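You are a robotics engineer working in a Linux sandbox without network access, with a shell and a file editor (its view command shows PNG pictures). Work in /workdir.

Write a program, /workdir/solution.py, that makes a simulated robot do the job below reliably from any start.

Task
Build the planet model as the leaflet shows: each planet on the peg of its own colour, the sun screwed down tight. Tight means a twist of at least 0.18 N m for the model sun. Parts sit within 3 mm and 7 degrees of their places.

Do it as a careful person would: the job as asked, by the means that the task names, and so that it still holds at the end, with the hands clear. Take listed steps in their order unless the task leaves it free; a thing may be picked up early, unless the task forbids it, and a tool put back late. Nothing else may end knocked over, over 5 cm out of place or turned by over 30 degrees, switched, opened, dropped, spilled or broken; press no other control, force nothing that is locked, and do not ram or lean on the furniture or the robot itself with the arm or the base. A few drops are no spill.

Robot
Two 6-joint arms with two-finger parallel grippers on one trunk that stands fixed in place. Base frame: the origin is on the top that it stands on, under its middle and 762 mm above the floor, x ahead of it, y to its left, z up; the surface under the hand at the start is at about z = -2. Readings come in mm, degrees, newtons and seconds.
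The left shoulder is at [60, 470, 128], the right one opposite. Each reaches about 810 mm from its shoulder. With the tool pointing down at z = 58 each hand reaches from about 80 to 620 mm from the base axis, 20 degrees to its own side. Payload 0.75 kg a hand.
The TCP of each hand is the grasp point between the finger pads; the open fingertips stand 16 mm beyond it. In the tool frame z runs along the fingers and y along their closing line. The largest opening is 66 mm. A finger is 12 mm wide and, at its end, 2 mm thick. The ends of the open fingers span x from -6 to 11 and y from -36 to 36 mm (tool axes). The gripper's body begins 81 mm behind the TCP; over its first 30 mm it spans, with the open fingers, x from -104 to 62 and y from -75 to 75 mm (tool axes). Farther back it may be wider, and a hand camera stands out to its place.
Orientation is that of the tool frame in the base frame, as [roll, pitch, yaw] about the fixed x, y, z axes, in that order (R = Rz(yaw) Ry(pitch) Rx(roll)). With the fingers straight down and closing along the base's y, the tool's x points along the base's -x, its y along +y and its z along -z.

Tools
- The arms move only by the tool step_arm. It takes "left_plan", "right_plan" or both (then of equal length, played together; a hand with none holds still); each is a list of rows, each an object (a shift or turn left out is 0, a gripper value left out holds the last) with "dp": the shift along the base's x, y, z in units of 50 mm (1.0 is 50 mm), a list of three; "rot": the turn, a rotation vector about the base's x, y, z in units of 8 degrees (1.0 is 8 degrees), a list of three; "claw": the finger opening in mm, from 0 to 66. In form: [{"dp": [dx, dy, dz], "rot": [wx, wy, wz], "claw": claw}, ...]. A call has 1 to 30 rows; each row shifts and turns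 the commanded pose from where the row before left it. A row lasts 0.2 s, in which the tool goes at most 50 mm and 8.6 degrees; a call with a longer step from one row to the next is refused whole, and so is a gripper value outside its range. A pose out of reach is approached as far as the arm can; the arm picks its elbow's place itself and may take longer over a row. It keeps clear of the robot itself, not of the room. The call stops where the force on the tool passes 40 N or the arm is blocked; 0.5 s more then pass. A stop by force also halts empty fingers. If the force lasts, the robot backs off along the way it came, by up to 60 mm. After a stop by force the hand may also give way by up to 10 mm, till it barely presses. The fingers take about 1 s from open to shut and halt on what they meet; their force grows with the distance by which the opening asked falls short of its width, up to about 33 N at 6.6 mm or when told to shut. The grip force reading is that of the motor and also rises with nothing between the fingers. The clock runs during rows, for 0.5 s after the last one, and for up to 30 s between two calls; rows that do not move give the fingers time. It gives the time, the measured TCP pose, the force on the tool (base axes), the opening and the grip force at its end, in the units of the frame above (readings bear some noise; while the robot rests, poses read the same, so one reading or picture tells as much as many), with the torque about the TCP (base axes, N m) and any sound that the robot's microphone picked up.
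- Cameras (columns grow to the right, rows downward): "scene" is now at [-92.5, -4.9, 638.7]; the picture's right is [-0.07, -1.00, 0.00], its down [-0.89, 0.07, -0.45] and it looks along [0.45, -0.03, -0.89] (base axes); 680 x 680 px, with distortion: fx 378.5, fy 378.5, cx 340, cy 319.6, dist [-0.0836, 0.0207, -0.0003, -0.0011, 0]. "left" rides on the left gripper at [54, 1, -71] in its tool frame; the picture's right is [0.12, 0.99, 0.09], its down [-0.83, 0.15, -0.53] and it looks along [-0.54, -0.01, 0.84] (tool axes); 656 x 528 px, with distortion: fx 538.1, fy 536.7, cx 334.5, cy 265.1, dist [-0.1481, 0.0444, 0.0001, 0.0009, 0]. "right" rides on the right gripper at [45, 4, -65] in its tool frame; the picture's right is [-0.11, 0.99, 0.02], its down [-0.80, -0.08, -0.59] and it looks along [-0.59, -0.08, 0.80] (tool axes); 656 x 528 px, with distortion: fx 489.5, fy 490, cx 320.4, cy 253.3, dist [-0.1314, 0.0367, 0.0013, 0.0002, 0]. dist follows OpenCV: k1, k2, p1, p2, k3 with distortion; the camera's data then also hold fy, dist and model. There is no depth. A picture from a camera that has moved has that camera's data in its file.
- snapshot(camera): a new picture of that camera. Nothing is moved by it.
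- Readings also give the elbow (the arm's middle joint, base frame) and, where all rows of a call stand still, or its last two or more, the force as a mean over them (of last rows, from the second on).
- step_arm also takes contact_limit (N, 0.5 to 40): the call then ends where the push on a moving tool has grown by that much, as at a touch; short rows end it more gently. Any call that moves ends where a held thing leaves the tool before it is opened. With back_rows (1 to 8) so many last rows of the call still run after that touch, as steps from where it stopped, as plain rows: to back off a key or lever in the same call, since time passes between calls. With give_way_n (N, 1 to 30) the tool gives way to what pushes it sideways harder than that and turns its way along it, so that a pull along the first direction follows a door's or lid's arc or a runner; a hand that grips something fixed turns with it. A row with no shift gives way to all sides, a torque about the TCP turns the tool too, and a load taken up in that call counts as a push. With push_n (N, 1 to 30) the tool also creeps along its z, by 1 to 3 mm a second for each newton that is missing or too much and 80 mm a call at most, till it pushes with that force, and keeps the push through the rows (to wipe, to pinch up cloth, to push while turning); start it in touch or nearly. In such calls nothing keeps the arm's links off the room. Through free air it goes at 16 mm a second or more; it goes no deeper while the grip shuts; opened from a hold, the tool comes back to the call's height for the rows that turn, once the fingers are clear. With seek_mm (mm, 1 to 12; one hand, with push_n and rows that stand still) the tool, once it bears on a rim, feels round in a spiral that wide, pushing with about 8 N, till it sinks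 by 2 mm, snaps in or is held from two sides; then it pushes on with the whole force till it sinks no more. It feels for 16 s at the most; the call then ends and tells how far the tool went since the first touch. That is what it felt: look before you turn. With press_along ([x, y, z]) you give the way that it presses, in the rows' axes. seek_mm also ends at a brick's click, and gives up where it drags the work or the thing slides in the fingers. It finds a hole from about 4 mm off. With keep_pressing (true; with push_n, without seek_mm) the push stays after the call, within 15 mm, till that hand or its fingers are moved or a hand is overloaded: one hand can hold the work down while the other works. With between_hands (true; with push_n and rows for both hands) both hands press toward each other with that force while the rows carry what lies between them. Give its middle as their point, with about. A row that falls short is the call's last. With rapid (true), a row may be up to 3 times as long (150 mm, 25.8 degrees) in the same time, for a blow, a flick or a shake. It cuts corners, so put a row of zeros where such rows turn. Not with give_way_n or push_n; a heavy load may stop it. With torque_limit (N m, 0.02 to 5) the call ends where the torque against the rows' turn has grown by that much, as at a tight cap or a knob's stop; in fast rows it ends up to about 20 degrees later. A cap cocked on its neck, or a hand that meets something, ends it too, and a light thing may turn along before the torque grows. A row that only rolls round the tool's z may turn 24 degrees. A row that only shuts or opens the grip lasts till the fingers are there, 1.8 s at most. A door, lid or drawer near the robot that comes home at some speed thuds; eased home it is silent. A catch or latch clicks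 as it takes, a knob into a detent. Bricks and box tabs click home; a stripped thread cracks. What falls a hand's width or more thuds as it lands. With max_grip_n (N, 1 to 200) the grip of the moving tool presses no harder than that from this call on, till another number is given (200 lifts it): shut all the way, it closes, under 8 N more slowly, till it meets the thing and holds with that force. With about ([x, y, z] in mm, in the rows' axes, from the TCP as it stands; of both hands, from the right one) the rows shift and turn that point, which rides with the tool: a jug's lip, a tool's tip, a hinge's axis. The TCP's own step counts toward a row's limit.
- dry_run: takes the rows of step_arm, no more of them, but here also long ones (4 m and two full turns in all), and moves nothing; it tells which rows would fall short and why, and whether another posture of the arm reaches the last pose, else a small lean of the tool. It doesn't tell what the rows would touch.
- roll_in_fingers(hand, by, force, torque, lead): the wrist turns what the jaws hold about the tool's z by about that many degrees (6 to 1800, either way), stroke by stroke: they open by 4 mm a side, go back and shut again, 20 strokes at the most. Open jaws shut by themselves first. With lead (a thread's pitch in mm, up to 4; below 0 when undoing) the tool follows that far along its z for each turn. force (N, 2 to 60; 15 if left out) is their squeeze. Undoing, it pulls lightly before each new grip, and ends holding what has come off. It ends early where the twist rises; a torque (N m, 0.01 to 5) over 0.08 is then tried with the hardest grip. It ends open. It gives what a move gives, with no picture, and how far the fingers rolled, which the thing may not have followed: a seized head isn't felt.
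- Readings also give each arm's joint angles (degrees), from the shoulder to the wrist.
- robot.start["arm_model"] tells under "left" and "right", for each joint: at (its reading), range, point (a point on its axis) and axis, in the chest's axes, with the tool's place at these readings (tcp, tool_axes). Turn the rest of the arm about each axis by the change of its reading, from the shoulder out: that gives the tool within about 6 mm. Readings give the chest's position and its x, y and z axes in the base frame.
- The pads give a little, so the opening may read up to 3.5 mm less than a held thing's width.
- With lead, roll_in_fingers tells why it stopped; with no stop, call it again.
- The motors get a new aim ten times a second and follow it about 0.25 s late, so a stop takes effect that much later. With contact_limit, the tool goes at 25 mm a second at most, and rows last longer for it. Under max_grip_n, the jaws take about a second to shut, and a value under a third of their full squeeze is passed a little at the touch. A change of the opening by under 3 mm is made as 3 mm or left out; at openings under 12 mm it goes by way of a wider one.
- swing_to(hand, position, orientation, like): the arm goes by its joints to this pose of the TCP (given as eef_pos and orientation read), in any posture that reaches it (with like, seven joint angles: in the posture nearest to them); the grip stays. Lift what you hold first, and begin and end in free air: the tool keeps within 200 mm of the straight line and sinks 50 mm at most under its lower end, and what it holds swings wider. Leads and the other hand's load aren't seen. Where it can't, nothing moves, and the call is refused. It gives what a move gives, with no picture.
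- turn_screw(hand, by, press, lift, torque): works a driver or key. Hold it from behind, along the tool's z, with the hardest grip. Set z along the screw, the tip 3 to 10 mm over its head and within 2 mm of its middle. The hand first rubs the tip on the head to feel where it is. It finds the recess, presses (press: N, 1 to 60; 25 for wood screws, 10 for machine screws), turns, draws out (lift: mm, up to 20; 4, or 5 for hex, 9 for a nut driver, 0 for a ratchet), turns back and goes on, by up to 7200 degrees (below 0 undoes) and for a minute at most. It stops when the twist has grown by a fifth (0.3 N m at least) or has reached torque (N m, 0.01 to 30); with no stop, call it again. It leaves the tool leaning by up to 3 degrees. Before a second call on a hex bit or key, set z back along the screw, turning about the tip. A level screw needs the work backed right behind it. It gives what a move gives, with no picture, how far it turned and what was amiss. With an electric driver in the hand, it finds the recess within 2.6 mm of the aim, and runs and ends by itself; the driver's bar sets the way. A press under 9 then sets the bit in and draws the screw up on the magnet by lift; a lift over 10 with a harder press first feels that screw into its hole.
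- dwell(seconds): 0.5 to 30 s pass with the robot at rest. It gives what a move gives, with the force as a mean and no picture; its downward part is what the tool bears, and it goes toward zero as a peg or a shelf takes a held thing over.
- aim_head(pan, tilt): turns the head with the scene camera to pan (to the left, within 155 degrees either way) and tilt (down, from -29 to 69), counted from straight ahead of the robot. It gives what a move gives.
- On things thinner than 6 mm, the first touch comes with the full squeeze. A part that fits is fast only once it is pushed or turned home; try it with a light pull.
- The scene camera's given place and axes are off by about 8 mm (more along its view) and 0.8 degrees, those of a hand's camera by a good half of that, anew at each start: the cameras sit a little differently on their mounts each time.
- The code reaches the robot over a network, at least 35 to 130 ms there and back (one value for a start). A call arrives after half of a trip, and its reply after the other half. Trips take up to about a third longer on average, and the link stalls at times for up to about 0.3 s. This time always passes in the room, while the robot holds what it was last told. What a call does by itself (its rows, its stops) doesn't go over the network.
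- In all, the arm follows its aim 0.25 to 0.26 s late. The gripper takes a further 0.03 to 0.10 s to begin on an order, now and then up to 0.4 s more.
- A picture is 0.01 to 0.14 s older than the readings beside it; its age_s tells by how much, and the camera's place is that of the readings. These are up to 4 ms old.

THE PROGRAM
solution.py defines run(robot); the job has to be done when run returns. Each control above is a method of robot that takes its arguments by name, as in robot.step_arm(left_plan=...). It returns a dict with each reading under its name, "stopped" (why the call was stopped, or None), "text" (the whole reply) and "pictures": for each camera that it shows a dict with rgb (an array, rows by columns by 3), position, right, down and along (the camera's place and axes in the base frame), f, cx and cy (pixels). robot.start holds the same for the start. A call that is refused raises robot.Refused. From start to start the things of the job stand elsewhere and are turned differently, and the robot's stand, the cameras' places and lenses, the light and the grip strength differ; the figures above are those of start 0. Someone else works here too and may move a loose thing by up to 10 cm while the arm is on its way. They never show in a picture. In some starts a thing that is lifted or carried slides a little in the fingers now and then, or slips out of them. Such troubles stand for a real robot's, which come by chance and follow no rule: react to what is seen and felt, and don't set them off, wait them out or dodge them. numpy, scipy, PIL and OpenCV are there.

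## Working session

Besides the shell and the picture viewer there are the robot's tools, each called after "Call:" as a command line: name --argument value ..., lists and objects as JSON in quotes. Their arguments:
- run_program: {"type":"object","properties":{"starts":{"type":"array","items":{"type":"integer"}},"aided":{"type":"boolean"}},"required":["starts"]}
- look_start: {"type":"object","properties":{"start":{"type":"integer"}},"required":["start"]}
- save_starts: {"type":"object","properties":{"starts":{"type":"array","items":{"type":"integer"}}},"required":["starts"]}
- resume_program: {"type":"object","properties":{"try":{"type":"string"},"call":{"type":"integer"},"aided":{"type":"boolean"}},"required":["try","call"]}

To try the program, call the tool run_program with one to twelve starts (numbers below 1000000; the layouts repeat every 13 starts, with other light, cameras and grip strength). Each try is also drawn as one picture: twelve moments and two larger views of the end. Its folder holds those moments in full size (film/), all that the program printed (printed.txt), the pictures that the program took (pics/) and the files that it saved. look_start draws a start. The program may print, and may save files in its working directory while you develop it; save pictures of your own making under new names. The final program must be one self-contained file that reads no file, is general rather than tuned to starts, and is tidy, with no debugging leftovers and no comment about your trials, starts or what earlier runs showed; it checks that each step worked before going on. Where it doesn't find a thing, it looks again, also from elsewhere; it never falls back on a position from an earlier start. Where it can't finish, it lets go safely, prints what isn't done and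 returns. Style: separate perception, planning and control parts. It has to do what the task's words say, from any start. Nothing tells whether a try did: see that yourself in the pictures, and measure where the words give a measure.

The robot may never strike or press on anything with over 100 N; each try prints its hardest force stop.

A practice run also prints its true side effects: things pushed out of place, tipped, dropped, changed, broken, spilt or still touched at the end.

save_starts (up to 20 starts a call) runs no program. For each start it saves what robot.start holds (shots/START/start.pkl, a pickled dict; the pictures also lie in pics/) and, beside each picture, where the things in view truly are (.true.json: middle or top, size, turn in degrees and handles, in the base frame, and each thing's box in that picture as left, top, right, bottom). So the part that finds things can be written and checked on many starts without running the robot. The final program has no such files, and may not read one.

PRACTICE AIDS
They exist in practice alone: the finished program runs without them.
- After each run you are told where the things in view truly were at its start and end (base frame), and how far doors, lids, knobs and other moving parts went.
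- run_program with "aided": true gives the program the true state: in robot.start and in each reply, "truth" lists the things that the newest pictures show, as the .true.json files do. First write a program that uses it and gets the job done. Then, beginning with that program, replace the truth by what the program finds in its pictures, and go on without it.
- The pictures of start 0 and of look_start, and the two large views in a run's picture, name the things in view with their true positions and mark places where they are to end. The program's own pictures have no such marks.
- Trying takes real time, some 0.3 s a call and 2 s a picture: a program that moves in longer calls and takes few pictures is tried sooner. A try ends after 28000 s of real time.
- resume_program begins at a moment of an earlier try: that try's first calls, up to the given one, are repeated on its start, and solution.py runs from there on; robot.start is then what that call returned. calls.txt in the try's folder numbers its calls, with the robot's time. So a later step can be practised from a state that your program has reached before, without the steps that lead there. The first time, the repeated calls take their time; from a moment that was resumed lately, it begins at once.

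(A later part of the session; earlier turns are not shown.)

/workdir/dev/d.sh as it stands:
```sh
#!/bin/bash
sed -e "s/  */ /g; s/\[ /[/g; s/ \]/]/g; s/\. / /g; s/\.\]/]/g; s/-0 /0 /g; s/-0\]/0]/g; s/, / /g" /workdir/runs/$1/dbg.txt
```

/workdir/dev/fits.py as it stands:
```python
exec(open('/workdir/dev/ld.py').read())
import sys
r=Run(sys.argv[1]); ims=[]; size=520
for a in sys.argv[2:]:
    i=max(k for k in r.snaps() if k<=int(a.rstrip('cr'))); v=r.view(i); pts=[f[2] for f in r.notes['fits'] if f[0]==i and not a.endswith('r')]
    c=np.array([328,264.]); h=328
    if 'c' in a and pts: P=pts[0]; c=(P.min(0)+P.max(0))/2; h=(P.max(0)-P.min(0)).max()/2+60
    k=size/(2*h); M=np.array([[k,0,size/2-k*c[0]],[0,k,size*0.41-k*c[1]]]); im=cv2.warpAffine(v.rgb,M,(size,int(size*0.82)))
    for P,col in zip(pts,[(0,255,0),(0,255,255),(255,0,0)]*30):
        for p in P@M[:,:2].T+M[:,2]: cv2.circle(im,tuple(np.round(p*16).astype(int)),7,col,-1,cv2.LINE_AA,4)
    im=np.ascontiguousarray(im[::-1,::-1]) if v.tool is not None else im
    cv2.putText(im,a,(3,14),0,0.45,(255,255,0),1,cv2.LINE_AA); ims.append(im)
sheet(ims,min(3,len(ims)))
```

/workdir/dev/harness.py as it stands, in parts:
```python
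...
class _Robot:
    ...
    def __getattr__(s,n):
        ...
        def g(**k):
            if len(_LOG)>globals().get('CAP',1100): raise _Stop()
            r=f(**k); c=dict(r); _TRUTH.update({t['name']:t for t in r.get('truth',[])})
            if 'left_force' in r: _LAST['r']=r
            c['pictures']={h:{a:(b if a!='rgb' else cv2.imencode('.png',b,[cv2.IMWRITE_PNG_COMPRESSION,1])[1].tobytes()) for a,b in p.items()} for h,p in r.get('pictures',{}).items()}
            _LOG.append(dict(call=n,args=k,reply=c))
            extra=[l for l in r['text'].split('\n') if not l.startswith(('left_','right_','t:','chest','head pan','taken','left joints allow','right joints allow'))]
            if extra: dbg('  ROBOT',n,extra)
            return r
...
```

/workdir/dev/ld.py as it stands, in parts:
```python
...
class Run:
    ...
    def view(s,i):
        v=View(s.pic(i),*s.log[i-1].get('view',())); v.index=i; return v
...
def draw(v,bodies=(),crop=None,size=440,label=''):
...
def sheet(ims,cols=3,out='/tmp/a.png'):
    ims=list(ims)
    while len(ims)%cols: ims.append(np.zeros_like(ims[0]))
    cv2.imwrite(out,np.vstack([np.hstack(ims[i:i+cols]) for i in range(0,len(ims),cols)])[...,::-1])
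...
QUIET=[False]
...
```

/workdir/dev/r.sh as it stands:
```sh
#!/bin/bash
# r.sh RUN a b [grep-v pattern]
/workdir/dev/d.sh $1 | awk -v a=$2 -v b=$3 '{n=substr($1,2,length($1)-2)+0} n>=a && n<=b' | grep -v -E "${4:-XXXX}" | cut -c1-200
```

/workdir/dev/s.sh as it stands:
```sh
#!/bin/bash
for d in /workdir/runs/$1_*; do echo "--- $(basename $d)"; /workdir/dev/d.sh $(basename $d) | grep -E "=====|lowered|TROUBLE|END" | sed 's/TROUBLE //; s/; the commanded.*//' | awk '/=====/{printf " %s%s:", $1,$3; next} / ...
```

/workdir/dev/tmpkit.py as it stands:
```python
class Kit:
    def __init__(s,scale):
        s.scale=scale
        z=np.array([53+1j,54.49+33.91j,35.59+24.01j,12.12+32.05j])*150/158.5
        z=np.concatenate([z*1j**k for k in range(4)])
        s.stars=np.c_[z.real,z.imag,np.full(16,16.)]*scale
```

Call:
run_program --starts '[52,57,59,63,64,62]' --aided true

```text
start 52: the program ran to its end; ended at 1080 s after 629 calls; force stops 0; side effects: none; picture: runs/021_start52/film.png
truly, at the start (base frame, mm): star base middle [290.0, -23.0, 39.0], turned -55.0 degrees; white orbit arm middle [214.0, 232.0, 22.0], turned 89.0 degrees; orange orbit arm middle [264.0, 261.0, 22.0], turned -86.0 degrees; pink orbit arm middle [311.0, 263.0, 22.0], turned 89.0 degrees; purple orbit arm middle [381.0, 286.0, 22.0], turned 90.0 degrees; planet mercury middle [186.0, -267.0, 18.0], turned 18.0 degrees; planet venus middle [280.0, -408.0, 20.0], turned -91.0 degrees; planet earth middle [222.0, -388.0, 20.0], turned -110.0 degrees; planet mars middle [342.0, -284.0, 19.0], turned -68.0 degrees; planet jupiter middle [288.0, -314.0, 27.0], turned 134.0 degrees; planet saturn middle [189.0, -333.0, 24.0], turned 173.0 degrees; planet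 uranus middle [272.0, -227.0, 23.0], turned 22.0 degrees; planet neptune middle [339.0, -209.0, 22.0], turned 119.0 degrees; planet ring middle [377.0, 175.0, 16.0], turned -79.0 degrees; model sun middle [365.0, -386.0, 38.0], turned 50.0 degrees; presser foot lever middle [547.0, -580.0, 108.0], slid to 0.0 (shut 0.0, open 23.0)
truly, at the end (base frame, mm): star base middle [246.0, -2.0, 39.0], turned -121.0 degrees; white orbit arm middle [243.0, -6.0, 31.0], turned -122.0 degrees; orange orbit arm middle [239.0, 3.0, 43.0], turned 146.0 degrees; pink orbit arm middle [247.0, -8.0, 55.0], turned -76.0 degrees; purple orbit arm middle [250.0, -1.0, 66.0], turned 12.0 degrees; planet mercury middle [207.0, -10.0, 82.0], turned 82.0 degrees; planet venus middle [294.0, 8.0, 84.0], turned 99.0 degrees; planet earth middle [232.0, 51.0, 72.0], turned -69.0 degrees; planet mars middle [262.0, -67.0, 71.0], turned -53.0 degrees; planet jupiter middle [308.0, -44.0, 68.0], turned 152.0 degrees; planet saturn middle [171.0, 49.0, 64.0], turned 64.0 degrees; planet uranus middle [295.0, 77.0, 51.0], turned 4.0 degrees; planet neptune middle [191.0, -88.0, 51.0], turned 103.0 degrees; planet ring middle [171.0, 49.0, 70.0], turned -127.0 degrees; model sun middle [246.0, -2.0, 102.0], turned 148.0 degrees; blunt pencil middle [276.0, 449.0, 2.0], turned 92.0 degrees
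truly, parts that move: presser foot lever slides from 0 (shut) to 23 (open) mm: 0 at the start, 0 to 0 on the way, 0 at the end
The sun is tight at 0.35 N m.
Trying again: the venus has swung between the fingers.
The planet model is built.

start 57: the program ran to its end; ended at 1086 s after 602 calls; force stops 0; side effects: none; picture: runs/021_start57/film.png
truly, at the start (base frame, mm): star base middle [338.0, -100.0, 31.0], turned -127.0 degrees; white orbit arm middle [256.0, 170.0, 15.0], turned -96.0 degrees; orange orbit arm middle [307.0, 174.0, 15.0], turned -96.0 degrees; pink orbit arm middle [358.0, 180.0, 15.0], turned -96.0 degrees; purple orbit arm middle [408.0, 176.0, 15.0], turned -96.0 degrees; planet mercury middle [235.0, -473.0, 11.0], turned -86.0 degrees; planet venus middle [378.0, -391.0, 13.0], turned -86.0 degrees; planet earth middle [226.0, -326.0, 13.0], turned -86.0 degrees; planet mars middle [309.0, -469.0, 12.0], turned -86.0 degrees; planet jupiter middle [304.0, -395.0, 20.0], turned -86.0 degrees; planet saturn middle [231.0, -400.0, 17.0], turned -86.0 degrees; planet uranus middle [373.0, -317.0, 16.0], turned -86.0 degrees; planet neptune middle [300.0, -322.0, 15.0], turned -86.0 degrees; planet ring middle [397.0, 77.0, 10.0], turned -96.0 degrees; model sun middle [379.0, -461.0, 30.0], turned -86.0 degrees; parts tray middle [331.0, 162.0, 2.0], turned -96.0 degrees
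truly, at the end (base frame, mm): star base middle [210.0, -52.0, 31.0], turned -134.0 degrees; white orbit arm middle [207.0, -55.0, 24.0], turned -136.0 degrees; orange orbit arm middle [205.0, -47.0, 35.0], turned 136.0 degrees; pink orbit arm middle [210.0, -57.0, 46.0], turned -91.0 degrees; purple orbit arm middle [215.0, -51.0, 58.0], turned 0.0 degrees; planet mercury middle [172.0, -51.0, 72.0], turned 18.0 degrees; planet venus middle [257.0, -52.0, 74.0], turned 18.0 degrees; planet earth middle [211.0, 1.0, 63.0], turned -163.0 degrees; planet mars middle [209.0, -116.0, 62.0], turned -13.0 degrees; planet jupiter middle [262.0, -102.0, 59.0], turned -41.0 degrees; planet saturn middle [148.0, 9.0, 56.0], turned 64.0 degrees; planet uranus middle [274.0, 10.0, 43.0], turned 61.0 degrees; planet neptune middle [140.0, -120.0, 43.0], turned -41.0 degrees; planet ring middle [148.0, 8.0, 61.0], turned -140.0 degrees; model sun middle [210.0, -52.0, 91.0], turned -42.0 degrees; parts tray middle [301.0, -396.0, -1.0], turned -87.0 degrees
truly, parts that move: motif dial turns from 0 (shut) to 70 (open) degrees: 0 at the start, 0 to 0 on the way, 0 at the end; bead heat press switch slides from 0 (shut) to 14 (open) mm: 0 at the start, 0 to 0 on the way, 0 at the end
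The sun is tight at 0.35 N m.
Trying again: stopped in row 4 (right hand): the held thing left the tool; the commanded pose is now the measured one.
The planet model is built.

start 59: the program ran to its end; ended at 989 s after 589 calls; force stops 0; side effects: none; picture: runs/021_start59/film.png
truly, at the start (base frame, mm): star base middle [289.0, -10.0, 38.0], turned -71.0 degrees; white orbit arm middle [211.0, 214.0, 22.0], turned 99.0 degrees; orange orbit arm middle [271.0, 239.0, 22.0], turned -79.0 degrees; pink orbit arm middle [314.0, 254.0, 22.0], turned -83.0 degrees; purple orbit arm middle [363.0, 268.0, 22.0], turned -84.0 degrees; planet mercury middle [279.0, -318.0, 17.0], turned -14.0 degrees; planet venus middle [301.0, -468.0, 19.0], turned -160.0 degrees; planet earth middle [369.0, -444.0, 19.0], turned -106.0 degrees; planet mars middle [431.0, -319.0, 18.0], turned -24.0 degrees; planet jupiter middle [341.0, -356.0, 27.0], turned -21.0 degrees; planet saturn middle [284.0, -373.0, 23.0], turned 122.0 degrees; planet uranus middle [399.0, -271.0, 22.0], turned 123.0 degrees; planet neptune middle [324.0, -301.0, 21.0], turned -6.0 degrees; planet ring middle [384.0, 159.0, 16.0], turned 87.0 degrees; model sun middle [434.0, -408.0, 37.0], turned -17.0 degrees; crank sharpener crank middle [502.0, 411.0, 96.0], turned to -0.0 degrees (shut 0.0, open 360.0)
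truly, at the end (base frame, mm): star base middle [236.0, -14.0, 38.0], turned -126.0 degrees; white orbit arm middle [233.0, -18.0, 30.0], turned -128.0 degrees; orange orbit arm middle [229.0, -9.0, 42.0], turned 142.0 degrees; pink orbit arm middle [236.0, -19.0, 54.0], turned -82.0 degrees; purple orbit arm middle [241.0, -12.0, 66.0], turned 10.0 degrees; planet mercury middle [197.0, -21.0, 81.0], turned -18.0 degrees; planet venus middle [285.0, -4.0, 83.0], turned -14.0 degrees; planet earth middle [228.0, 42.0, 72.0], turned -127.0 degrees; planet mars middle [246.0, -81.0, 71.0], turned -16.0 degrees; planet jupiter middle [296.0, -60.0, 68.0], turned 2.0 degrees; planet saturn middle [163.0, 43.0, 64.0], turned -170.0 degrees; planet uranus middle [294.0, 61.0, 51.0], turned 147.0 degrees; planet neptune middle [172.0, -95.0, 50.0], turned 32.0 degrees; planet ring middle [163.0, 43.0, 70.0], turned -158.0 degrees; model sun middle [236.0, -14.0, 102.0], turned 154.0 degrees; blunt pencil middle [256.0, 427.0, 1.0], turned 97.0 degrees
truly, parts that move: crank sharpener crank turns from 0 (shut) to 360 (open) degrees: -0 at the start, -0 to -0 on the way, -0 at the end; motif dial turns from 0 (shut) to 70 (open) degrees: 0 at the start, 0 to 0 on the way, 0 at the end; bead heat press switch slides from 0 (shut) to 14 (open) mm: 0 at the start, 0 to 0 on the way, 0 at the end
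The sun is tight at 0.36 N m.
The planet model is built.

start 63: the program ran to its end; ended at 1084 s after 636 calls; force stops 2, the hardest at 46 N; side effects: none; picture: runs/021_start63/film.png
truly, at the start (base frame, mm): star base middle [350.0, -88.0, 31.0], turned -97.0 degrees; white orbit arm middle [241.0, 149.0, 15.0], turned 99.0 degrees; orange orbit arm middle [297.0, 183.0, 15.0], turned 96.0 degrees; pink orbit arm middle [367.0, 174.0, 15.0], turned 85.0 degrees; purple orbit arm middle [418.0, 180.0, 15.0], turned -107.0 degrees; planet mercury middle [405.0, -318.0, 11.0], turned 13.0 degrees; planet venus middle [244.0, -272.0, 12.0], turned -96.0 degrees; planet earth middle [357.0, -393.0, 13.0], turned -121.0 degrees; planet mars middle [291.0, -405.0, 12.0], turned 32.0 degrees; planet jupiter middle [358.0, -327.0, 20.0], turned -135.0 degrees; planet saturn middle [260.0, -355.0, 17.0], turned 166.0 degrees; planet uranus middle [421.0, -235.0, 15.0], turned 115.0 degrees; planet neptune middle [332.0, -270.0, 15.0], turned 89.0 degrees; planet ring middle [406.0, 76.0, 9.0], turned 76.0 degrees; model sun middle [433.0, -378.0, 30.0], turned 93.0 degrees; wooden star middle [353.0, 538.0, -6.0], turned 147.0 degrees
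truly, at the end (base frame, mm): star base middle [230.0, -70.0, 31.0], turned -128.0 degrees; white orbit arm middle [227.0, -74.0, 24.0], turned -131.0 degrees; orange orbit arm middle [224.0, -65.0, 35.0], turned 141.0 degrees; pink orbit arm middle [231.0, -76.0, 47.0], turned -84.0 degrees; purple orbit arm middle [235.0, -69.0, 59.0], turned 5.0 degrees; planet mercury middle [192.0, -73.0, 74.0], turned 18.0 degrees; planet venus middle [279.0, -65.0, 76.0], turned -106.0 degrees; planet earth middle [225.0, -16.0, 64.0], turned -160.0 degrees; planet mars middle [237.0, -136.0, 63.0], turned 99.0 degrees; planet jupiter middle [288.0, -117.0, 60.0], turned -114.0 degrees; planet saturn middle [161.0, -14.0, 57.0], turned -98.0 degrees; planet uranus middle [290.0, -1.0, 44.0], turned 178.0 degrees; planet neptune middle [164.0, -147.0, 43.0], turned 124.0 degrees; planet ring middle [162.0, -14.0, 62.0], turned 22.0 degrees; model sun middle [230.0, -70.0, 94.0], turned -65.0 degrees; blunt pencil middle [316.0, 406.0, -5.0], turned 90.0 degrees
truly, parts that move: motif dial turns from 0 (shut) to 70 (open) degrees: 70 at the start, 70 to 70 on the way, 70 at the end; bead heat press switch slides from 0 (shut) to 14 (open) mm: 0 at the start, 0 to 0 on the way, 0 at the end
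Trying again: stopped in row 16 (left hand): the held thing left the tool; the commanded pose is now the measured one.
Trying again: stopped in row 4 (left hand): the force on the tool passed its limit at 46 N (the readings are from after the stop); the commanded pose is now the measured one.
Trying again: stopped in row 3 (left hand): the force on the tool passed its limit at 46 N (the readings are from after the stop); the commanded pose is now the measured one.
The sun is tight at 0.35 N m.
The planet model is built.

start 64: the program ran to its end; ended at 1149 s after 621 calls; force stops 0; side effects: none; picture: runs/021_start64/film.png
truly, at the start (base frame, mm): star base middle [367.0, -35.0, 37.0], turned -110.0 degrees; white orbit arm middle [264.0, 198.0, 20.0], turned 78.0 degrees; orange orbit arm middle [315.0, 220.0, 20.0], turned -102.0 degrees; pink orbit arm middle [363.0, 236.0, 20.0], turned -98.0 degrees; purple orbit arm middle [414.0, 256.0, 20.0], turned 78.0 degrees; planet mercury middle [257.0, -278.0, 16.0], turned -66.0 degrees; planet venus middle [339.0, -247.0, 18.0], turned 102.0 degrees; planet earth middle [396.0, -341.0, 19.0], turned -78.0 degrees; planet mars middle [337.0, -393.0, 17.0], turned -14.0 degrees; planet jupiter middle [336.0, -344.0, 26.0], turned -153.0 degrees; planet saturn middle [251.0, -341.0, 22.0], turned -158.0 degrees; planet uranus middle [421.0, -245.0, 21.0], turned 43.0 degrees; planet neptune middle [263.0, -426.0, 21.0], turned 16.0 degrees; planet ring middle [421.0, 126.0, 15.0], turned 71.0 degrees; model sun middle [426.0, -390.0, 36.0], turned 79.0 degrees; parts tray middle [335.0, 212.0, 7.0], turned -89.0 degrees
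truly, at the end (base frame, mm): star base middle [222.0, -23.0, 37.0], turned -129.0 degrees; white orbit arm middle [219.0, -26.0, 29.0], turned -131.0 degrees; orange orbit arm middle [216.0, -18.0, 40.0], turned 139.0 degrees; pink orbit arm middle [222.0, -28.0, 52.0], turned -86.0 degrees; purple orbit arm middle [227.0, -22.0, 63.0], turned 3.0 degrees; planet mercury middle [184.0, -24.0, 78.0], turned -77.0 degrees; planet venus middle [269.0, -19.0, 80.0], turned -165.0 degrees; planet earth middle [218.0, 31.0, 69.0], turned -88.0 degrees; planet mars middle [227.0, -87.0, 68.0], turned 5.0 degrees; planet jupiter middle [276.0, -70.0, 65.0], turned -124.0 degrees; planet saturn middle [156.0, 35.0, 61.0], turned -96.0 degrees; planet uranus middle [281.0, 44.0, 49.0], turned 47.0 degrees; planet neptune middle [156.0, -97.0, 48.0], turned 36.0 degrees; planet ring middle [156.0, 34.0, 67.0], turned 31.0 degrees; model sun middle [222.0, -23.0, 97.0], turned 161.0 degrees; blunt pencil middle [321.0, 428.0, 2.0], turned 91.0 degrees
truly, parts that move: bead heat press switch slides from 0 (shut) to 14 (open) mm: 0 at the start, 0 to 0 on the way, 0 at the end
The sun is tight at 0.35 N m.
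Trying again: the right hand has met something.
Trying again: the jupiter is not as it was.
Trying again: stopped in row 7 (right hand): the held thing left the tool; the commanded pose is now the measured one.
The planet model is built.

start 62: the program ran to its end; ended at 2518 s after 1101 calls; force stops 0; side effects: orrery tray l was pushed out of place; picture: runs/021_start62/film.png
truly, at the start (base frame, mm): star base middle [331.0, -76.0, 31.0], turned -117.0 degrees; white orbit arm middle [234.0, 205.0, 17.0], turned 93.0 degrees; orange orbit arm middle [288.0, 227.0, 17.0], turned -81.0 degrees; pink orbit arm middle [353.0, 217.0, 17.0], turned -80.0 degrees; purple orbit arm middle [402.0, 239.0, 17.0], turned 93.0 degrees; planet mercury middle [244.0, -458.0, 11.0], turned -78.0 degrees; planet venus middle [322.0, -415.0, 12.0], turned -150.0 degrees; planet earth middle [318.0, -297.0, 13.0], turned -68.0 degrees; planet mars middle [383.0, -331.0, 12.0], turned 38.0 degrees; planet jupiter middle [329.0, -374.0, 20.0], turned 78.0 degrees; planet saturn middle [257.0, -366.0, 17.0], turned 36.0 degrees; planet uranus middle [223.0, -326.0, 15.0], turned 34.0 degrees; planet neptune middle [387.0, -268.0, 15.0], turned 97.0 degrees; planet ring middle [409.0, 127.0, 11.0], turned -78.0 degrees; model sun middle [387.0, -399.0, 30.0], turned -52.0 degrees; parts tray middle [319.0, 210.0, 2.0], turned -87.0 degrees
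truly, at the end (base frame, mm): star base middle [203.0, -28.0, 31.0], turned -123.0 degrees; white orbit arm middle [201.0, -32.0, 23.0], turned -123.0 degrees; orange orbit arm middle [197.0, -24.0, 35.0], turned 144.0 degrees; pink orbit arm middle [204.0, -34.0, 46.0], turned -80.0 degrees; planet mars middle [214.0, -91.0, 62.0], turned 67.0 degrees; planet jupiter middle [262.0, -70.0, 59.0], turned 109.0 degrees; planet uranus middle [400.0, 145.0, 4.0], turned -150.0 degrees; planet neptune middle [149.0, -110.0, 42.0], turned 165.0 degrees; planet ring middle [74.0, 205.0, -5.0], turned -131.0 degrees; parts tray middle [320.0, -366.0, -2.0], turned -72.0 degrees; bead heat press switch middle [508.0, -331.0, 16.0], slid to 0.0 (shut 0.0, open 14.0); index card middle [-46.0, 654.0, -7.0], turned -87.0 degrees; cotton patch middle [398.0, -672.0, -8.0], its own corners [[452.0, -718.0, -8.0], [444.0, -618.0, -8.0], [344.0, -626.0, -8.0], [352.0, -726.0, -8.0]], 100% lying open; aster middle [56.0, -661.0, -5.0], turned 111.0 degrees; wooden rosette middle [231.0, 540.0, -5.0], turned 93.0 degrees; presser foot lever middle [601.0, -631.0, 102.0], slid to 0.0 (shut 0.0, open 23.0)
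truly, parts that move: motif dial turns from 0 (shut) to 70 (open) degrees: 0 at the start, 0 to 0 on the way, 0 at the end; bead heat press switch slides from 0 (shut) to 14 (open) mm: 0 at the start, 0 to 0 on the way, 0 at the end; presser foot lever slides from 0 (shut) to 23 (open) mm: 0 at the start, 0 to 0 on the way, 0 at the end
The sun is tight at 0.36 N m.
Trying again: stopped in row 9 (right hand): the held thing left the tool; the commanded pose is now the measured one.
Trying again: the model is not where it was.
Trying again: the model is not where it was.
Trying again: the model is not where it was.
Trying again: the left hand fell short of its goal.
Trying again: the ring is not as it was.
Trying again: the left hand has met something.
Trying again: the left hand has met something.
Trying again: the model is not where it was.
Trying again: the model is not where it was.
Trying again: the model is not where it was.
Trying again: the earth is nowhere to be seen.
Trying again: the earth is nowhere to be seen.
```

```bash
cd /workdir && dev/s.sh 021
```

```text
--- 021_start52
 [64]white:L [103]orange:L [140]pink:L [175]purple:L [206]sun:L [299]mercury:L [343]venus:LL {[377] the venus has swung between the fingers}L [420]earth:L [446]mars:L [475]jupiter:L [504]saturn:L [535]uranus:L [565]neptune:L [591]ring:L {[629] END 1080.4 real 1650 cpu 143}
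--- 021_start57
 [60]white:L [97]orange:L [133]pink:L [167]purple:L [198]sun:L [277]mercury:LL [313]venus:L [342]earth:L [369]mars:LL [403]jupiter:L [430]saturn:L [456]uranus: {[467] stopped in row 4 (right hand): the held thing left the tool}LLL [540]neptune:L [566]ring:L {[602] END 1085.9 real 1644 cpu 155}
--- 021_start59
 [64]white:L [103]orange:L [140]pink:L [172]purple:L [205]sun:L [313]mercury:L [341]venus:L [371]earth:L [403]mars:L [428]jupiter:L [456]saturn:LL [496]uranus:L [525]neptune:L [552]ring:L {[589] END 989.2 real 1506 cpu 130}
--- 021_start62
 [70]white:LL [116]orange:LL [160]pink:L [192]purple:L [223]sun:L [327]mercury:L [352]venus:LLL [395]earth: {[406] stopped in row 9 (right hand): the held thing left the tool}L [477]mars:LL [509]jupiter:LL [545]saturn:LL [582]uranus:LL [615]neptune:L [642]ring: {[655] the model is not where it was} {[663] the model is not where it was} {[671] the model is not where it was} {[674] the left hand fell short of its goal} {[688] the ring is not as it was} {[717] the left hand has met something} {[746] the left hand has met something} {[780] the model is not where it was} {[788] the model is not where it was} {[796] the model is not where it was} [831]earth: {[928] the earth is nowhere to be seen} {[1021] the earth is nowhere to be seen} {[1101] END 2517.6 real 3608 cpu 577}
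--- 021_start63
 [60]white: {[71] stopped in row 16 (left hand): the held thing left the tool}L [115]orange:L [152]pink:L [186]purple: {[191] stopped in row 4 (left hand): the force on the tool passed its limit at 46 N (the readings are from after the stop)} {[202] stopped in row 3 (left hand): the force on the tool passed its limit at 46 N (the readings are from after the stop)}L [237]sun:LLLLL [371]mercury:L [398]venus:L [427]earth:L [456]mars:L [483]jupiter:L [514]saturn:L [544]uranus:L [570]neptune:L [598]ring:L {[636] END 1084.4 real 1623 cpu 141}
--- 021_start64
 [64]white:L [100]orange:L [134]pink:L [167]purple:L [199]sun:L [285]mercury:L [314]venus:L [343]earth:L [369]mars: {[376] the right hand has met something}L [418]jupiter: {[420] the jupiter is not as it was}LL [472]saturn: {[484] stopped in row 7 (right hand): the held thing left the tool}L [524]uranus:L [554]neptune:L [583]ring:L {[621] END 1149.1 real 1663 cpu 175}
```

View /workdir/runs/021_start62/film.png

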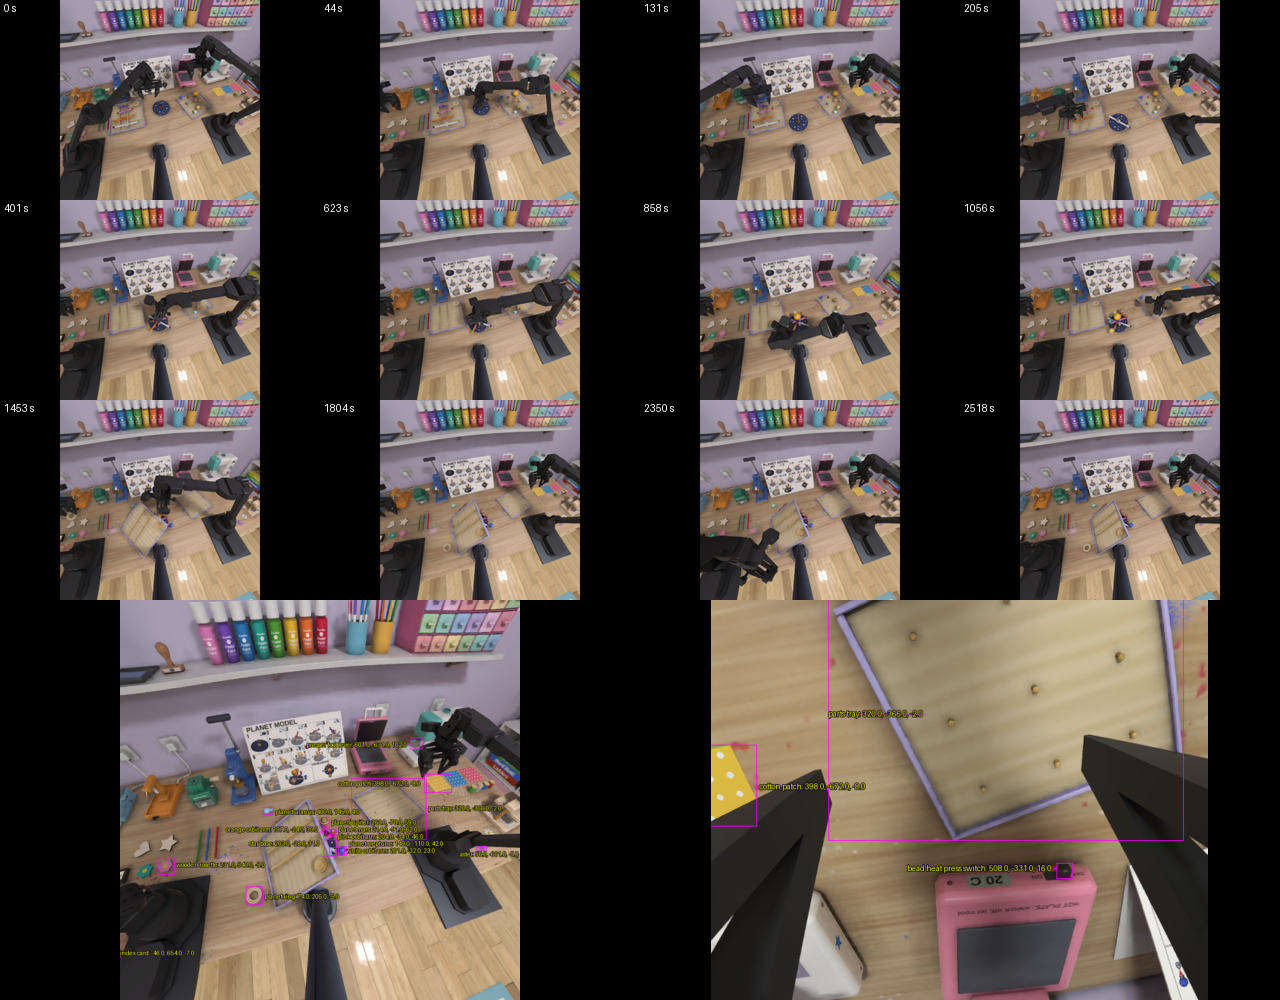

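```bash
cd /workdir && dev/r.sh 021_start62 642 656 "   model" | tail -22; python dev/fits.py 021_start62 644 646 648 652 655r 663r; for r in runs/021_* runs/020_* runs/019_*; do dev/d.sh $(basename $r) | grep -A14 "===== ring" | grep -E "gripped|held|plan" | tr '\n' ' '; echo; done
```

```text
[642] fit model [-0.4 -0.1 0 -0.1 0.1 0.1] 0.71 962
[642] model [219.3 -33.4 -7.8] yaw -124.9 tilt [-0.2 0.1] 6
[642] fit on seat neptune [-0.2 -0.2 0.3 -2.9 1.2 0] 0.86 131
[642] RESULT neptune [0.3 -0.1 0.3] yaw -0.0 tilt [-3.1 -0.7] <neptune [150 -108 42] y168 t0> <base [204 -26 31] y-124 t0>
[642] ===== ring t 1132.0 real 1721 cpu 143
[642] plan left 4.5 0.0 h-30p20 h-83p20
[645] fit loose ring [1.3 0.1 -0.6 0.1 0.2 0] 0.99 207
[647] fit loose ring [0.2 0 -0.2 0 0.2 0] 0.95 235
[649] bring [-0.93 -0.21 0.91]
[650] bring [-0.77 -0.86 0.48]
[651] gripped 49.0 50.79
[653] fit held ring [0.6 -0.1 -1.8 0.6 -2 -1.2] 0.61 211 2
[653] deliver 0.0 0.0 h-81p18
[655] fit held ring [0.1 -0.1 2 -14.9 -3.1 -0.1] 0.91 206 5
[655] fit model [-1.4 -1.3 0.1 -0.1 -0.2 0] 0.27 332
[655] model [217.9 -34.7 -6.6] yaw -124.9 tilt [-0.2 0.1] None
[655] TROUBLE the model is not where it was
[591] plan left 10.1 0.0 h-30p20 h-79p20 [600] gripped 51.2 52.74 [602] fit held ring [0.9 -0.6 -0.3 0.1 -0.1 -0.1] 0.9 210 1 [604] fit held ring [0 -0.1 0 -0.1 -0.1 0] 0.89 210 1 [606] fit held ring [0 0 0 0 0 0] 0.9 210 1 
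[566] plan left 24.7 0.0 h-45p30 h-89p29 [575] gripped 49.2 50.89 [577] fit held ring [0.9 -1.1 0.8 -0.4 -0.2 0.1] 0.9 205 2 [579] fit held ring [0 -0.1 0 -0.1 0 0] 0.91 205 1 [581] fit held ring [0 0 0 0 0 0] 0.9 205 1 
[552] plan left 12.2 0.0 h150p-22 h-97p-22 [562] gripped 52.7 53.84 [564] fit held ring [1 -0.3 -0.1 -0.2 -0.6 -0.1] 0.97 164 1 [566] fit held ring [0 0 0 -0.2 0 0] 0.88 164 1 [568] fit held ring [0 0 0 0.1 -0.2 0.1] 0.96 164 1 
[642] plan left 4.5 0.0 h-30p20 h-83p20 [651] gripped 49.0 50.79 [653] fit held ring [0.6 -0.1 -1.8 0.6 -2 -1.2] 0.61 211 2 [655] fit held ring [0.1 -0.1 2 -14.9 -3.1 -0.1] 0.91 206 5 
[598] plan left 5.9 0.0 h-30p31 h-84p30 [607] gripped 49.9 52.53 
[583] plan left 6.0 0.0 h-30p20 h-71p20 [592] gripped 49.1 51.15 [594] fit held ring [0.5 -0.1 0.1 0.1 0 -0.1] 0.9 208 1 [596] fit held ring [0 -0.1 0 -0.1 0 0] 0.86 208 1 [598] fit held ring [0 0 0 0 0 0] 0.85 208 1 
[570] plan left 7.6 0.0 h-30p30 h-68p30 [579] gripped 50.6 53.14 [581] fit held ring [1.3 -0.7 0.2 0 0.1 0] 0.87 202 1 [583] fit held ring [0 -0.2 -0.5 -0.1 1.1 0.8] 0.92 204 1 [585] fit held ring [0 0 0 0.1 0 0] 0.94 204 1 
[535] plan left 5.2 0.0 h-30p31 h-87p30 [544] gripped 49.4 52.12 [546] fit held ring [0.2 0.2 0 0.1 -0.1 -0.1] 0.92 192 1 [548] fit held ring [0 0 0 0 0 0] 0.92 192 1 [550] fit held ring [0 0 0 0 0 0] 0.93 192 1 
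[586] plan left 12.0 0.0 h-15p30 h-83p30 [595] gripped 51.7 52.56 [597] fit held ring [0.1 -1.3 -0.3 0.1 -0.2 -0.2] 0.75 215 2 [599] fit held ring [0 0.1 0.1 0.2 0 0] 0.9 215 1 [601] fit held ring [0 0 0 0 0.1 0.1] 0.85 215 1 

[682] plan left 4.6 0.0 h-30p31 h-71p30 [691] gripped 50.9 52.3 [693] fit held ring [0.1 0.4 0 0.1 -0.1 -0.1] 0.83 208 1 [695] fit held ring [0 0 0 0 0 0] 0.9 208 1 [697] fit held ring [0 0 0 0 0 0] 0.92 208 1 
[550] plan left 15.6 0.0 h-90p0 h-77p-0 [559] gripped 49.2 51.87 [561] fit held ring [-0.5 -0.1 -0.1 0 0.1 0] 0.89 206 1 [563] fit held ring [0 0 0 0 -0.2 0] 0.89 205 1 [565] fit held ring [0 0 0 0.1 0 0] 0.94 205 1 
[712] plan left 3.8 0.0 h-30p21 h-72p20 [721] gripped 50.4 51.87 [723] fit held ring [1.1 -0.1 0.3 -0.2 -0.1 0.1] 0.89 211 1 [725] fit held ring [0 0 0 0 0 0] 0.88 211 1 [727] fit held ring [0 0 0 0 0 0] 0.95 211 1 
[586] plan left 9.7 0.0 h-90p0 h-73p-0 [595] gripped 51.1 53.23 [597] fit held ring [-0.7 0.2 0.2 0.2 0.2 0] 0.92 205 1 [599] fit held ring [0 0 0 0 -0.1 0] 0.92 205 1 [601] fit held ring [0 0 0 -0.1 0 0] 0.96 205 1 
```

View /tmp/a.png

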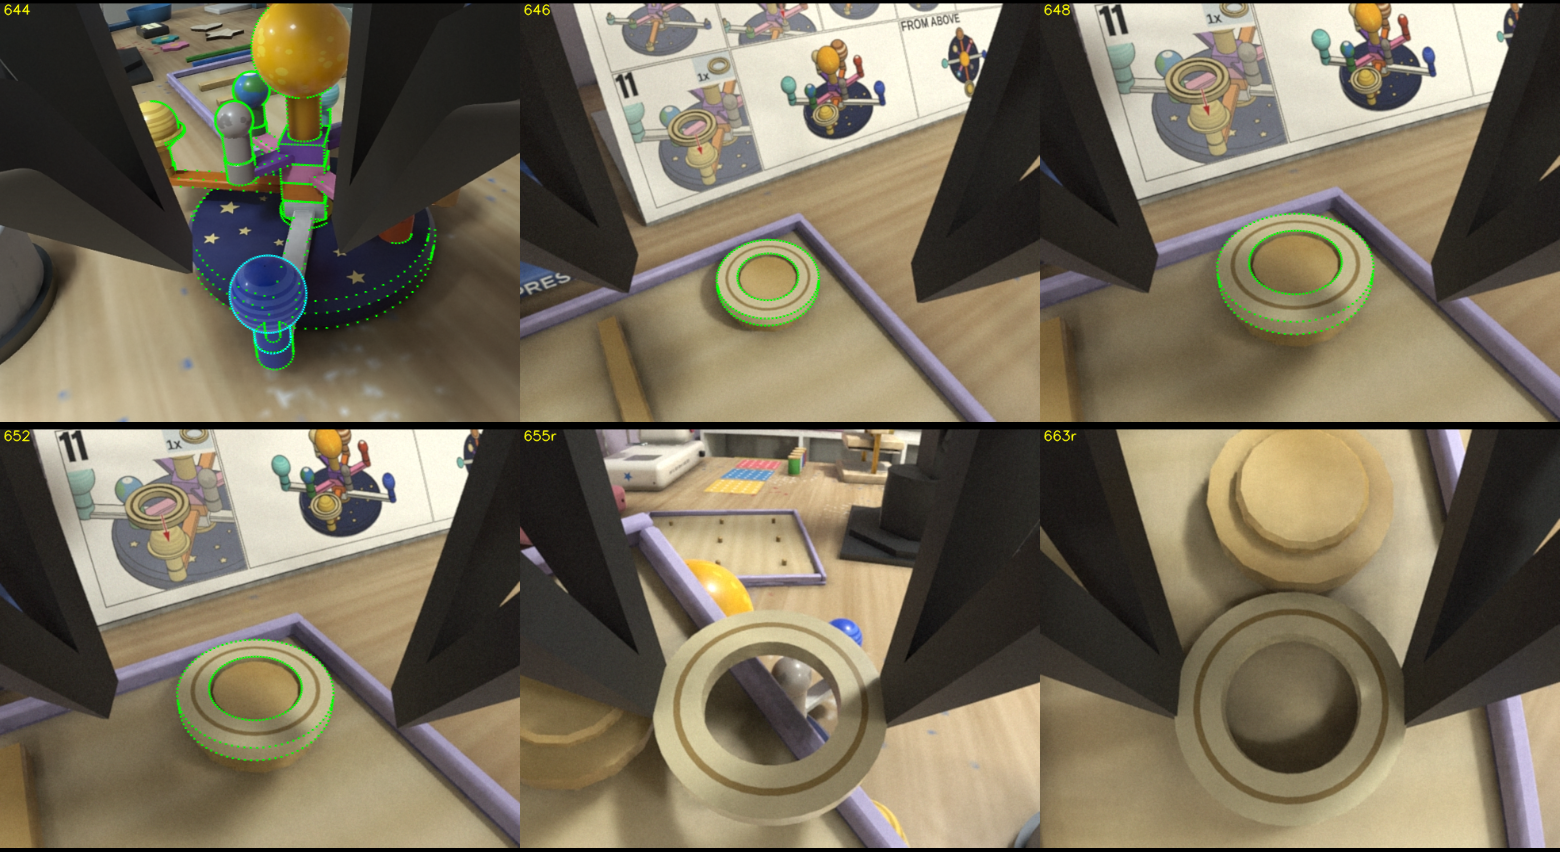

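```bash
cd /workdir && cat > /tmp/t6.py <<'E'
exec(open('/workdir/dev/ld.py').read()); QUIET[0]=True
ims=[]
for name,i in (('021_start62',653),('021_start64',594),('021_start52',602)):
    r=Run(name); ims.append(draw(r.view(i),size=520)[50:470])
    for k in range(i-5,i+2):
        l=r.log[k-1]; p=l['reply']
        if 'left_force' in p: print(name,k,len(l['args'].get('left_plan',[])),p['left_eef_pos'],p['left_orientation'],p['left_force'],p.get('left_mean force'),p['left_ft_torque'],p['left_gripper_width'])
sheet(ims)
E
python /tmp/t6.py; dev/r.sh 021_start63 598 612 "   model"
```

```text
021_start62 648 6 [405.9, 125.4, 35.4] [-179.8, 21.6, 149.7] [0.3, 0.3, 1.2] None [0.05, 0.08, 0.02] 65.5
021_start62 649 5 [406.3, 125.4, 29.7] [-179.9, 21.3, 149.8] [-0.6, 1.2, 1.0] [-0.5, 0.48, 1.13] [0.03, 0.04, 0.01] 65.5
021_start62 650 4 [406.1, 126.1, 27.1] [180.0, 21.1, 149.8] [-2.6, 2.0, 0.8] [-1.57, 2.14, 0.2] [-0.02, -0.01, 0.01] 65.5
021_start62 651 3 [405.7, 125.2, 27.6] [179.8, 20.8, 149.4] [-3.2, 4.0, 0.7] [-2.6, 3.51, 0.94] [-0.49, 0.18, -0.33] 49.0
021_start62 652 5 [405.2, 127.4, 53.9] [179.5, 20.1, 149.2] [0.8, -0.2, -5.0] None [-0.07, -0.08, -0.1] 49.2
021_start62 654 15 [156.9, 24.6, 135.0] [-179.6, 22.5, 98.4] [-5.5, 17.5, 27.1] None [0.15, -0.63, 0.38] 48.8
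021_start64 589 6 [419.2, 129.9, 37.3] [179.6, 19.5, 149.6] [-1.4, -0.1, 0.0] None [0.09, 0.07, 0.05] 65.7
021_start64 590 5 [420.4, 128.4, 33.4] [179.6, 19.3, 149.8] [-2.0, 2.4, 0.3] [-1.92, 1.93, 0.12] [-0.09, -0.02, -0.03] 65.7
021_start64 591 4 [420.4, 128.6, 30.6] [179.4, 19.0, 149.8] [-2.0, 2.0, 0.5] [-1.94, 1.99, 0.65] [-0.01, 0.06, 0.01] 65.7
021_start64 592 3 [420.4, 127.6, 30.7] [179.5, 19.1, 149.5] [-0.6, 1.8, 1.3] [-1.4, 1.96, 0.77] [0.1, 0.07, 0.0] 49.1
021_start64 593 5 [419.5, 126.3, 60.5] [179.9, 19.3, 149.0] [-0.6, -1.1, -2.7] None [-0.04, -0.07, 0.01] 49.1
021_start64 595 14 [156.5, 41.1, 112.2] [179.5, 18.6, 108.7] [0.5, 0.3, 0.1] None [-0.04, -0.04, -0.03] 49.1
021_start52 597 6 [377.1, 175.7, 37.9] [-179.6, 19.6, 152.7] [0.3, 0.0, 0.6] None [0.09, 0.1, 0.02] 66.0
021_start52 598 5 [376.2, 174.6, 33.1] [-179.6, 19.3, 152.9] [-1.4, -0.6, 0.4] [-0.22, 0.59, 1.16] [0.07, 0.04, 0.06] 66.0
021_start52 599 4 [376.3, 174.2, 31.8] [-179.6, 19.3, 152.8] [-1.1, -0.4, 1.2] [-0.29, 0.39, 1.08] [0.05, 0.09, 0.02] 66.0
021_start52 600 3 [377.0, 174.6, 31.5] [-179.7, 19.3, 152.7] [-1.6, 1.3, 0.5] [-0.89, 0.45, 1.53] [0.06, -0.01, -0.05] 51.2
021_start52 601 5 [376.1, 175.7, 61.7] [-179.7, 19.1, 152.6] [1.7, 0.5, -1.6] None [0.04, 0.05, 0.03] 51.2
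021_start52 603 12 [173.7, 53.3, 117.3] [-179.5, 19.0, 103.4] [-1.0, 2.7, -0.2] None [-0.04, -0.03, -0.02] 51.2
[598] fit model [0.4 0.1 0.4 -0.2 -0.5 0] 0.72 929
[598] model [219.9 -66.1 -4.7] yaw -128.2 tilt [0.1 -0.1] None
[598] fit on seat neptune [-0.3 -0.1 0.2 0 0 0] 0.85 100
[598] RESULT neptune [0.3 -0.1 0.2] yaw -0.0 tilt [0 0] <neptune [164 -147 43] y124 t0> <base [230 -70 31] y-128 t0>
[598] ===== ring t 1017.1 real 1516 cpu 130
[598] plan left 5.9 0.0 h-30p31 h-84p30
[599] ROBOT step_arm ['stops so far: 2 the hardest at 46 N']
[600] ROBOT step_arm ['stops so far: 2 the hardest at 46 N']
[601] fit loose ring [-0.7 1 0.5 0 0.6 0] 0.98 209
[602] ROBOT step_arm ['stops so far: 2 the hardest at 46 N']
[603] fit loose ring [0 0.5 -0.2 -0.1 0.1 0] 0.92 235
[604] ROBOT step_arm ['stops so far: 2 the hardest at 46 N']
[605] ROBOT step_arm ['stops so far: 2 the hardest at 46 N']
[605] bring [-0.62 -0.37 -0.17]
[606] ROBOT step_arm ['stops so far: 2 the hardest at 46 N']
[606] bring [-0.65 -0.61 0.51]
[607] ROBOT step_arm ['stops so far: 2 the hardest at 46 N']
[607] gripped 49.9 52.53
[608] ROBOT step_arm ['stops so far: 2 the hardest at 46 N']
[609] fit held ring [0.5 -0.1 0.4 0 -0.2 -0.1] 0.94 201 1
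[609] deliver 0.1 0.0 h-83p29
[610] ROBOT step_arm ['stops so far: 2 the hardest at 46 N']
[611] fit held ring [0 0.1 0 0 0 0] 0.94 201 1
[611] fit model [0.3 1.5 -0.1 0.1 0 -0.1] 0.74 812
[611] model [220.2 -64.6 -5.2] yaw -128.3 tilt [0 -0.1] None
[611] fit carrier [0.1 0.3 0.3 0 0.1 0] 0.63 151
[612] ROBOT step_arm ['stops so far: 2 the hardest at 46 N']
```

View /tmp/a.png

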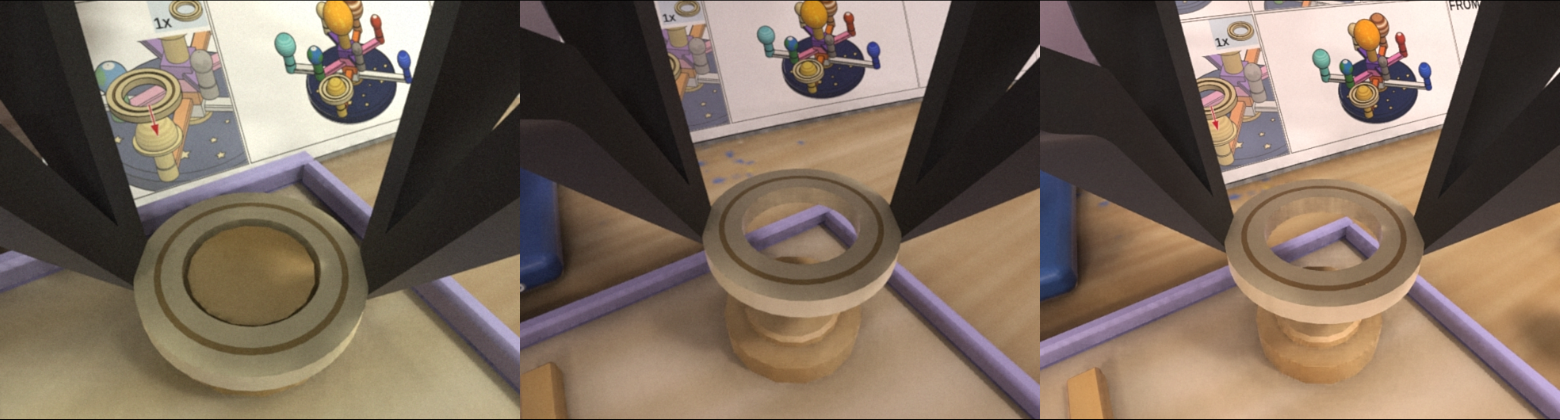

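```bash
cd /workdir && sed -i "s/'left joints allow','right joints allow'/'left joints allow','right joints allow','stops so far'/" dev/harness.py; dev/r.sh 021_start63 186 220 "   model|stops so far|fit model|^\[[0-9]*\] $" | tail -32 | cut -c1-150; dev/r.sh 021_start64 369 392 "   model|stops so far|fit model|^\[[0-9]*\] $" | tail -24 | cut -c1-150;  python dev/fits.py 021_start63 190 201 213
```

```text
[186] model [213.8 -67.7 -4.8] yaw -136.5 tilt [-0.1 0] None
[186] fit on seat pink [0.1 0.2 0.2 -0.2 -0.3 0.3] 0.78 202
[186] RESULT pink [-0.2 0.1 0.2] yaw 0.3 tilt [-0.2 -0.3] <pink [224 -78 47] y-92 t0> <base [224 -72 31] y-135 t0>
[186] ===== purple t 315.3 real 417 cpu 41
[186] plan left 19.7 0.0 h-151p9 h-47p10
[188] fit loose purple [-0.2 -0.5 0.3 -0.6 -0.2 -0.1] 0.81 298
[190] fit loose purple [0 0.5 -0.1 0.1 0.2 -0.1] 0.78 292
[191] TROUBLE stopped in row 4 (left hand): the force on the tool passed its limit at 46 N (the readings are from after the stop); the commanded pose 
[195] model [213.5 -67.7 -5.1] yaw -136.5 tilt [0 0.1] 9
[195] found model [213.5 -67.7 -5.1] yaw -136.5 tilt [0 0.1] <base [224 -72 31] y-135 t0>
[197] fit spot purple [405.6 191.3 6.6 1.2 -1.2 -105.9] 0.63 328
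[197] found purple [405.6 191.3 6.6] yaw -106.5 tilt [-1.4 0.2] <purple [418 180 15] y-107 t0>
[197] plan left 16.4 0.0 h-151p9 h-46p10
[199] fit loose purple [-0.1 -0.3 -1 -0.5 1.1 0] 0.81 296
[201] fit loose purple [-0.2 -0.1 -0.1 -0.3 0 0.1] 0.77 301
[202] TROUBLE stopped in row 3 (left hand): the force on the tool passed its limit at 46 N (the readings are from after the stop); the commanded pose 
[206] model [213.6 -67.8 -5.1] yaw -136.5 tilt [-0.1 0.1] 10
[206] found model [213.6 -67.8 -5.1] yaw -136.5 tilt [-0.1 0.1] <base [224 -72 31] y-135 t0>
[208] fit spot purple [405.8 191.6 6.5 1 -0.8 -105.9] 0.65 328
[208] found purple [405.8 191.6 6.5] yaw -106.5 tilt [-1.1 0] <purple [418 180 15] y-107 t0>
[208] plan left 20.4 0.0 h-151p9 h-46p10
[210] fit loose purple [-0.8 -1.1 -1.2 -0.7 0.9 0.1] 0.79 297
[212] fit loose purple [0.3 0.9 0.6 0.3 -0.7 0.2] 0.74 296
[214] bring [-0.46 -0.49 0.87]
[215] bring [-0.14 -0.78 -0.27]
[216] gripped 22.7 23.35
[218] fit held purple [0.3 0.4 0.4 0 2 -0.2] 0.76 242 2
[218] deliver 0.5 0.0 h-47p9
[220] fit held purple [-0.1 0.2 0.1 -0.1 0.3 0.1] 0.79 243 2
[220] model [213.3 -67.2 -4.9] yaw -136.5 tilt [0 -0.1] None
[369] model [222.5 -21.4 -1] yaw -131.4 tilt [0.1 0] 6
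[369] fit on seat earth [0.1 -0.1 -0.1 0.4 -0.6 0] 0.87 108
[369] RESULT earth [0.1 0.1 -0.1] yaw -0.0 tilt [0.3 -0.6] <earth [218 30 69] y-89 t0> <base [222 -23 37] y-129 t0>
[369] ===== mars t 660.8 real 958 cpu 70
[369] plan right 0.2 0.0 h15p6 h64p6
[371] fit loose mars [2.7 1.2 -3.3 0 0.2 0] 0.82 131
[373] fit loose mars [-1.4 -0.5 2 -0.1 0.3 0] 0.84 137
[375] bring [0.24 0.11 -0.21]
[376] bring [0.03 0.05 -3.02]
[376] TROUBLE the right hand has met something
[380] model [222.6 -21.3 -0.9] yaw -131.4 tilt [-0.1 0.1] 6
[380] found model [222.6 -21.3 -0.9] yaw -131.4 tilt [-0.1 0.1] <base [222 -23 37] y-129 t0>
[382] fit spot mars [339.9 -390.8 21.6 0 0 0] 0.25 100
[384] fit spot mars [340.1 -392 20.1 0 0 0] 0.29 100
[386] fit spot jupiter [280.7 -251.4 26.2 0 0 0] 0.44 100
[388] fit spot mars [340.2 -391.1 20.6 0 0 0] 0.25 100
[388] fit lie mars [340.7 -391.4 16.8 0 0 0] 1.0 100 0.0
[388] found mars [340.7 -391.4 16.8] yaw -0.0 tilt [0 0] <mars [337 -393 17] y-14 t0>
[388] plan right 0.5 0.0 h60p6 h64p6
[390] fit loose mars [0.9 2.7 1.8 -0.3 0 0] 0.81 131
[392] fit loose mars [-0.4 -0.7 1.4 0 0.1 0] 0.91 137
```

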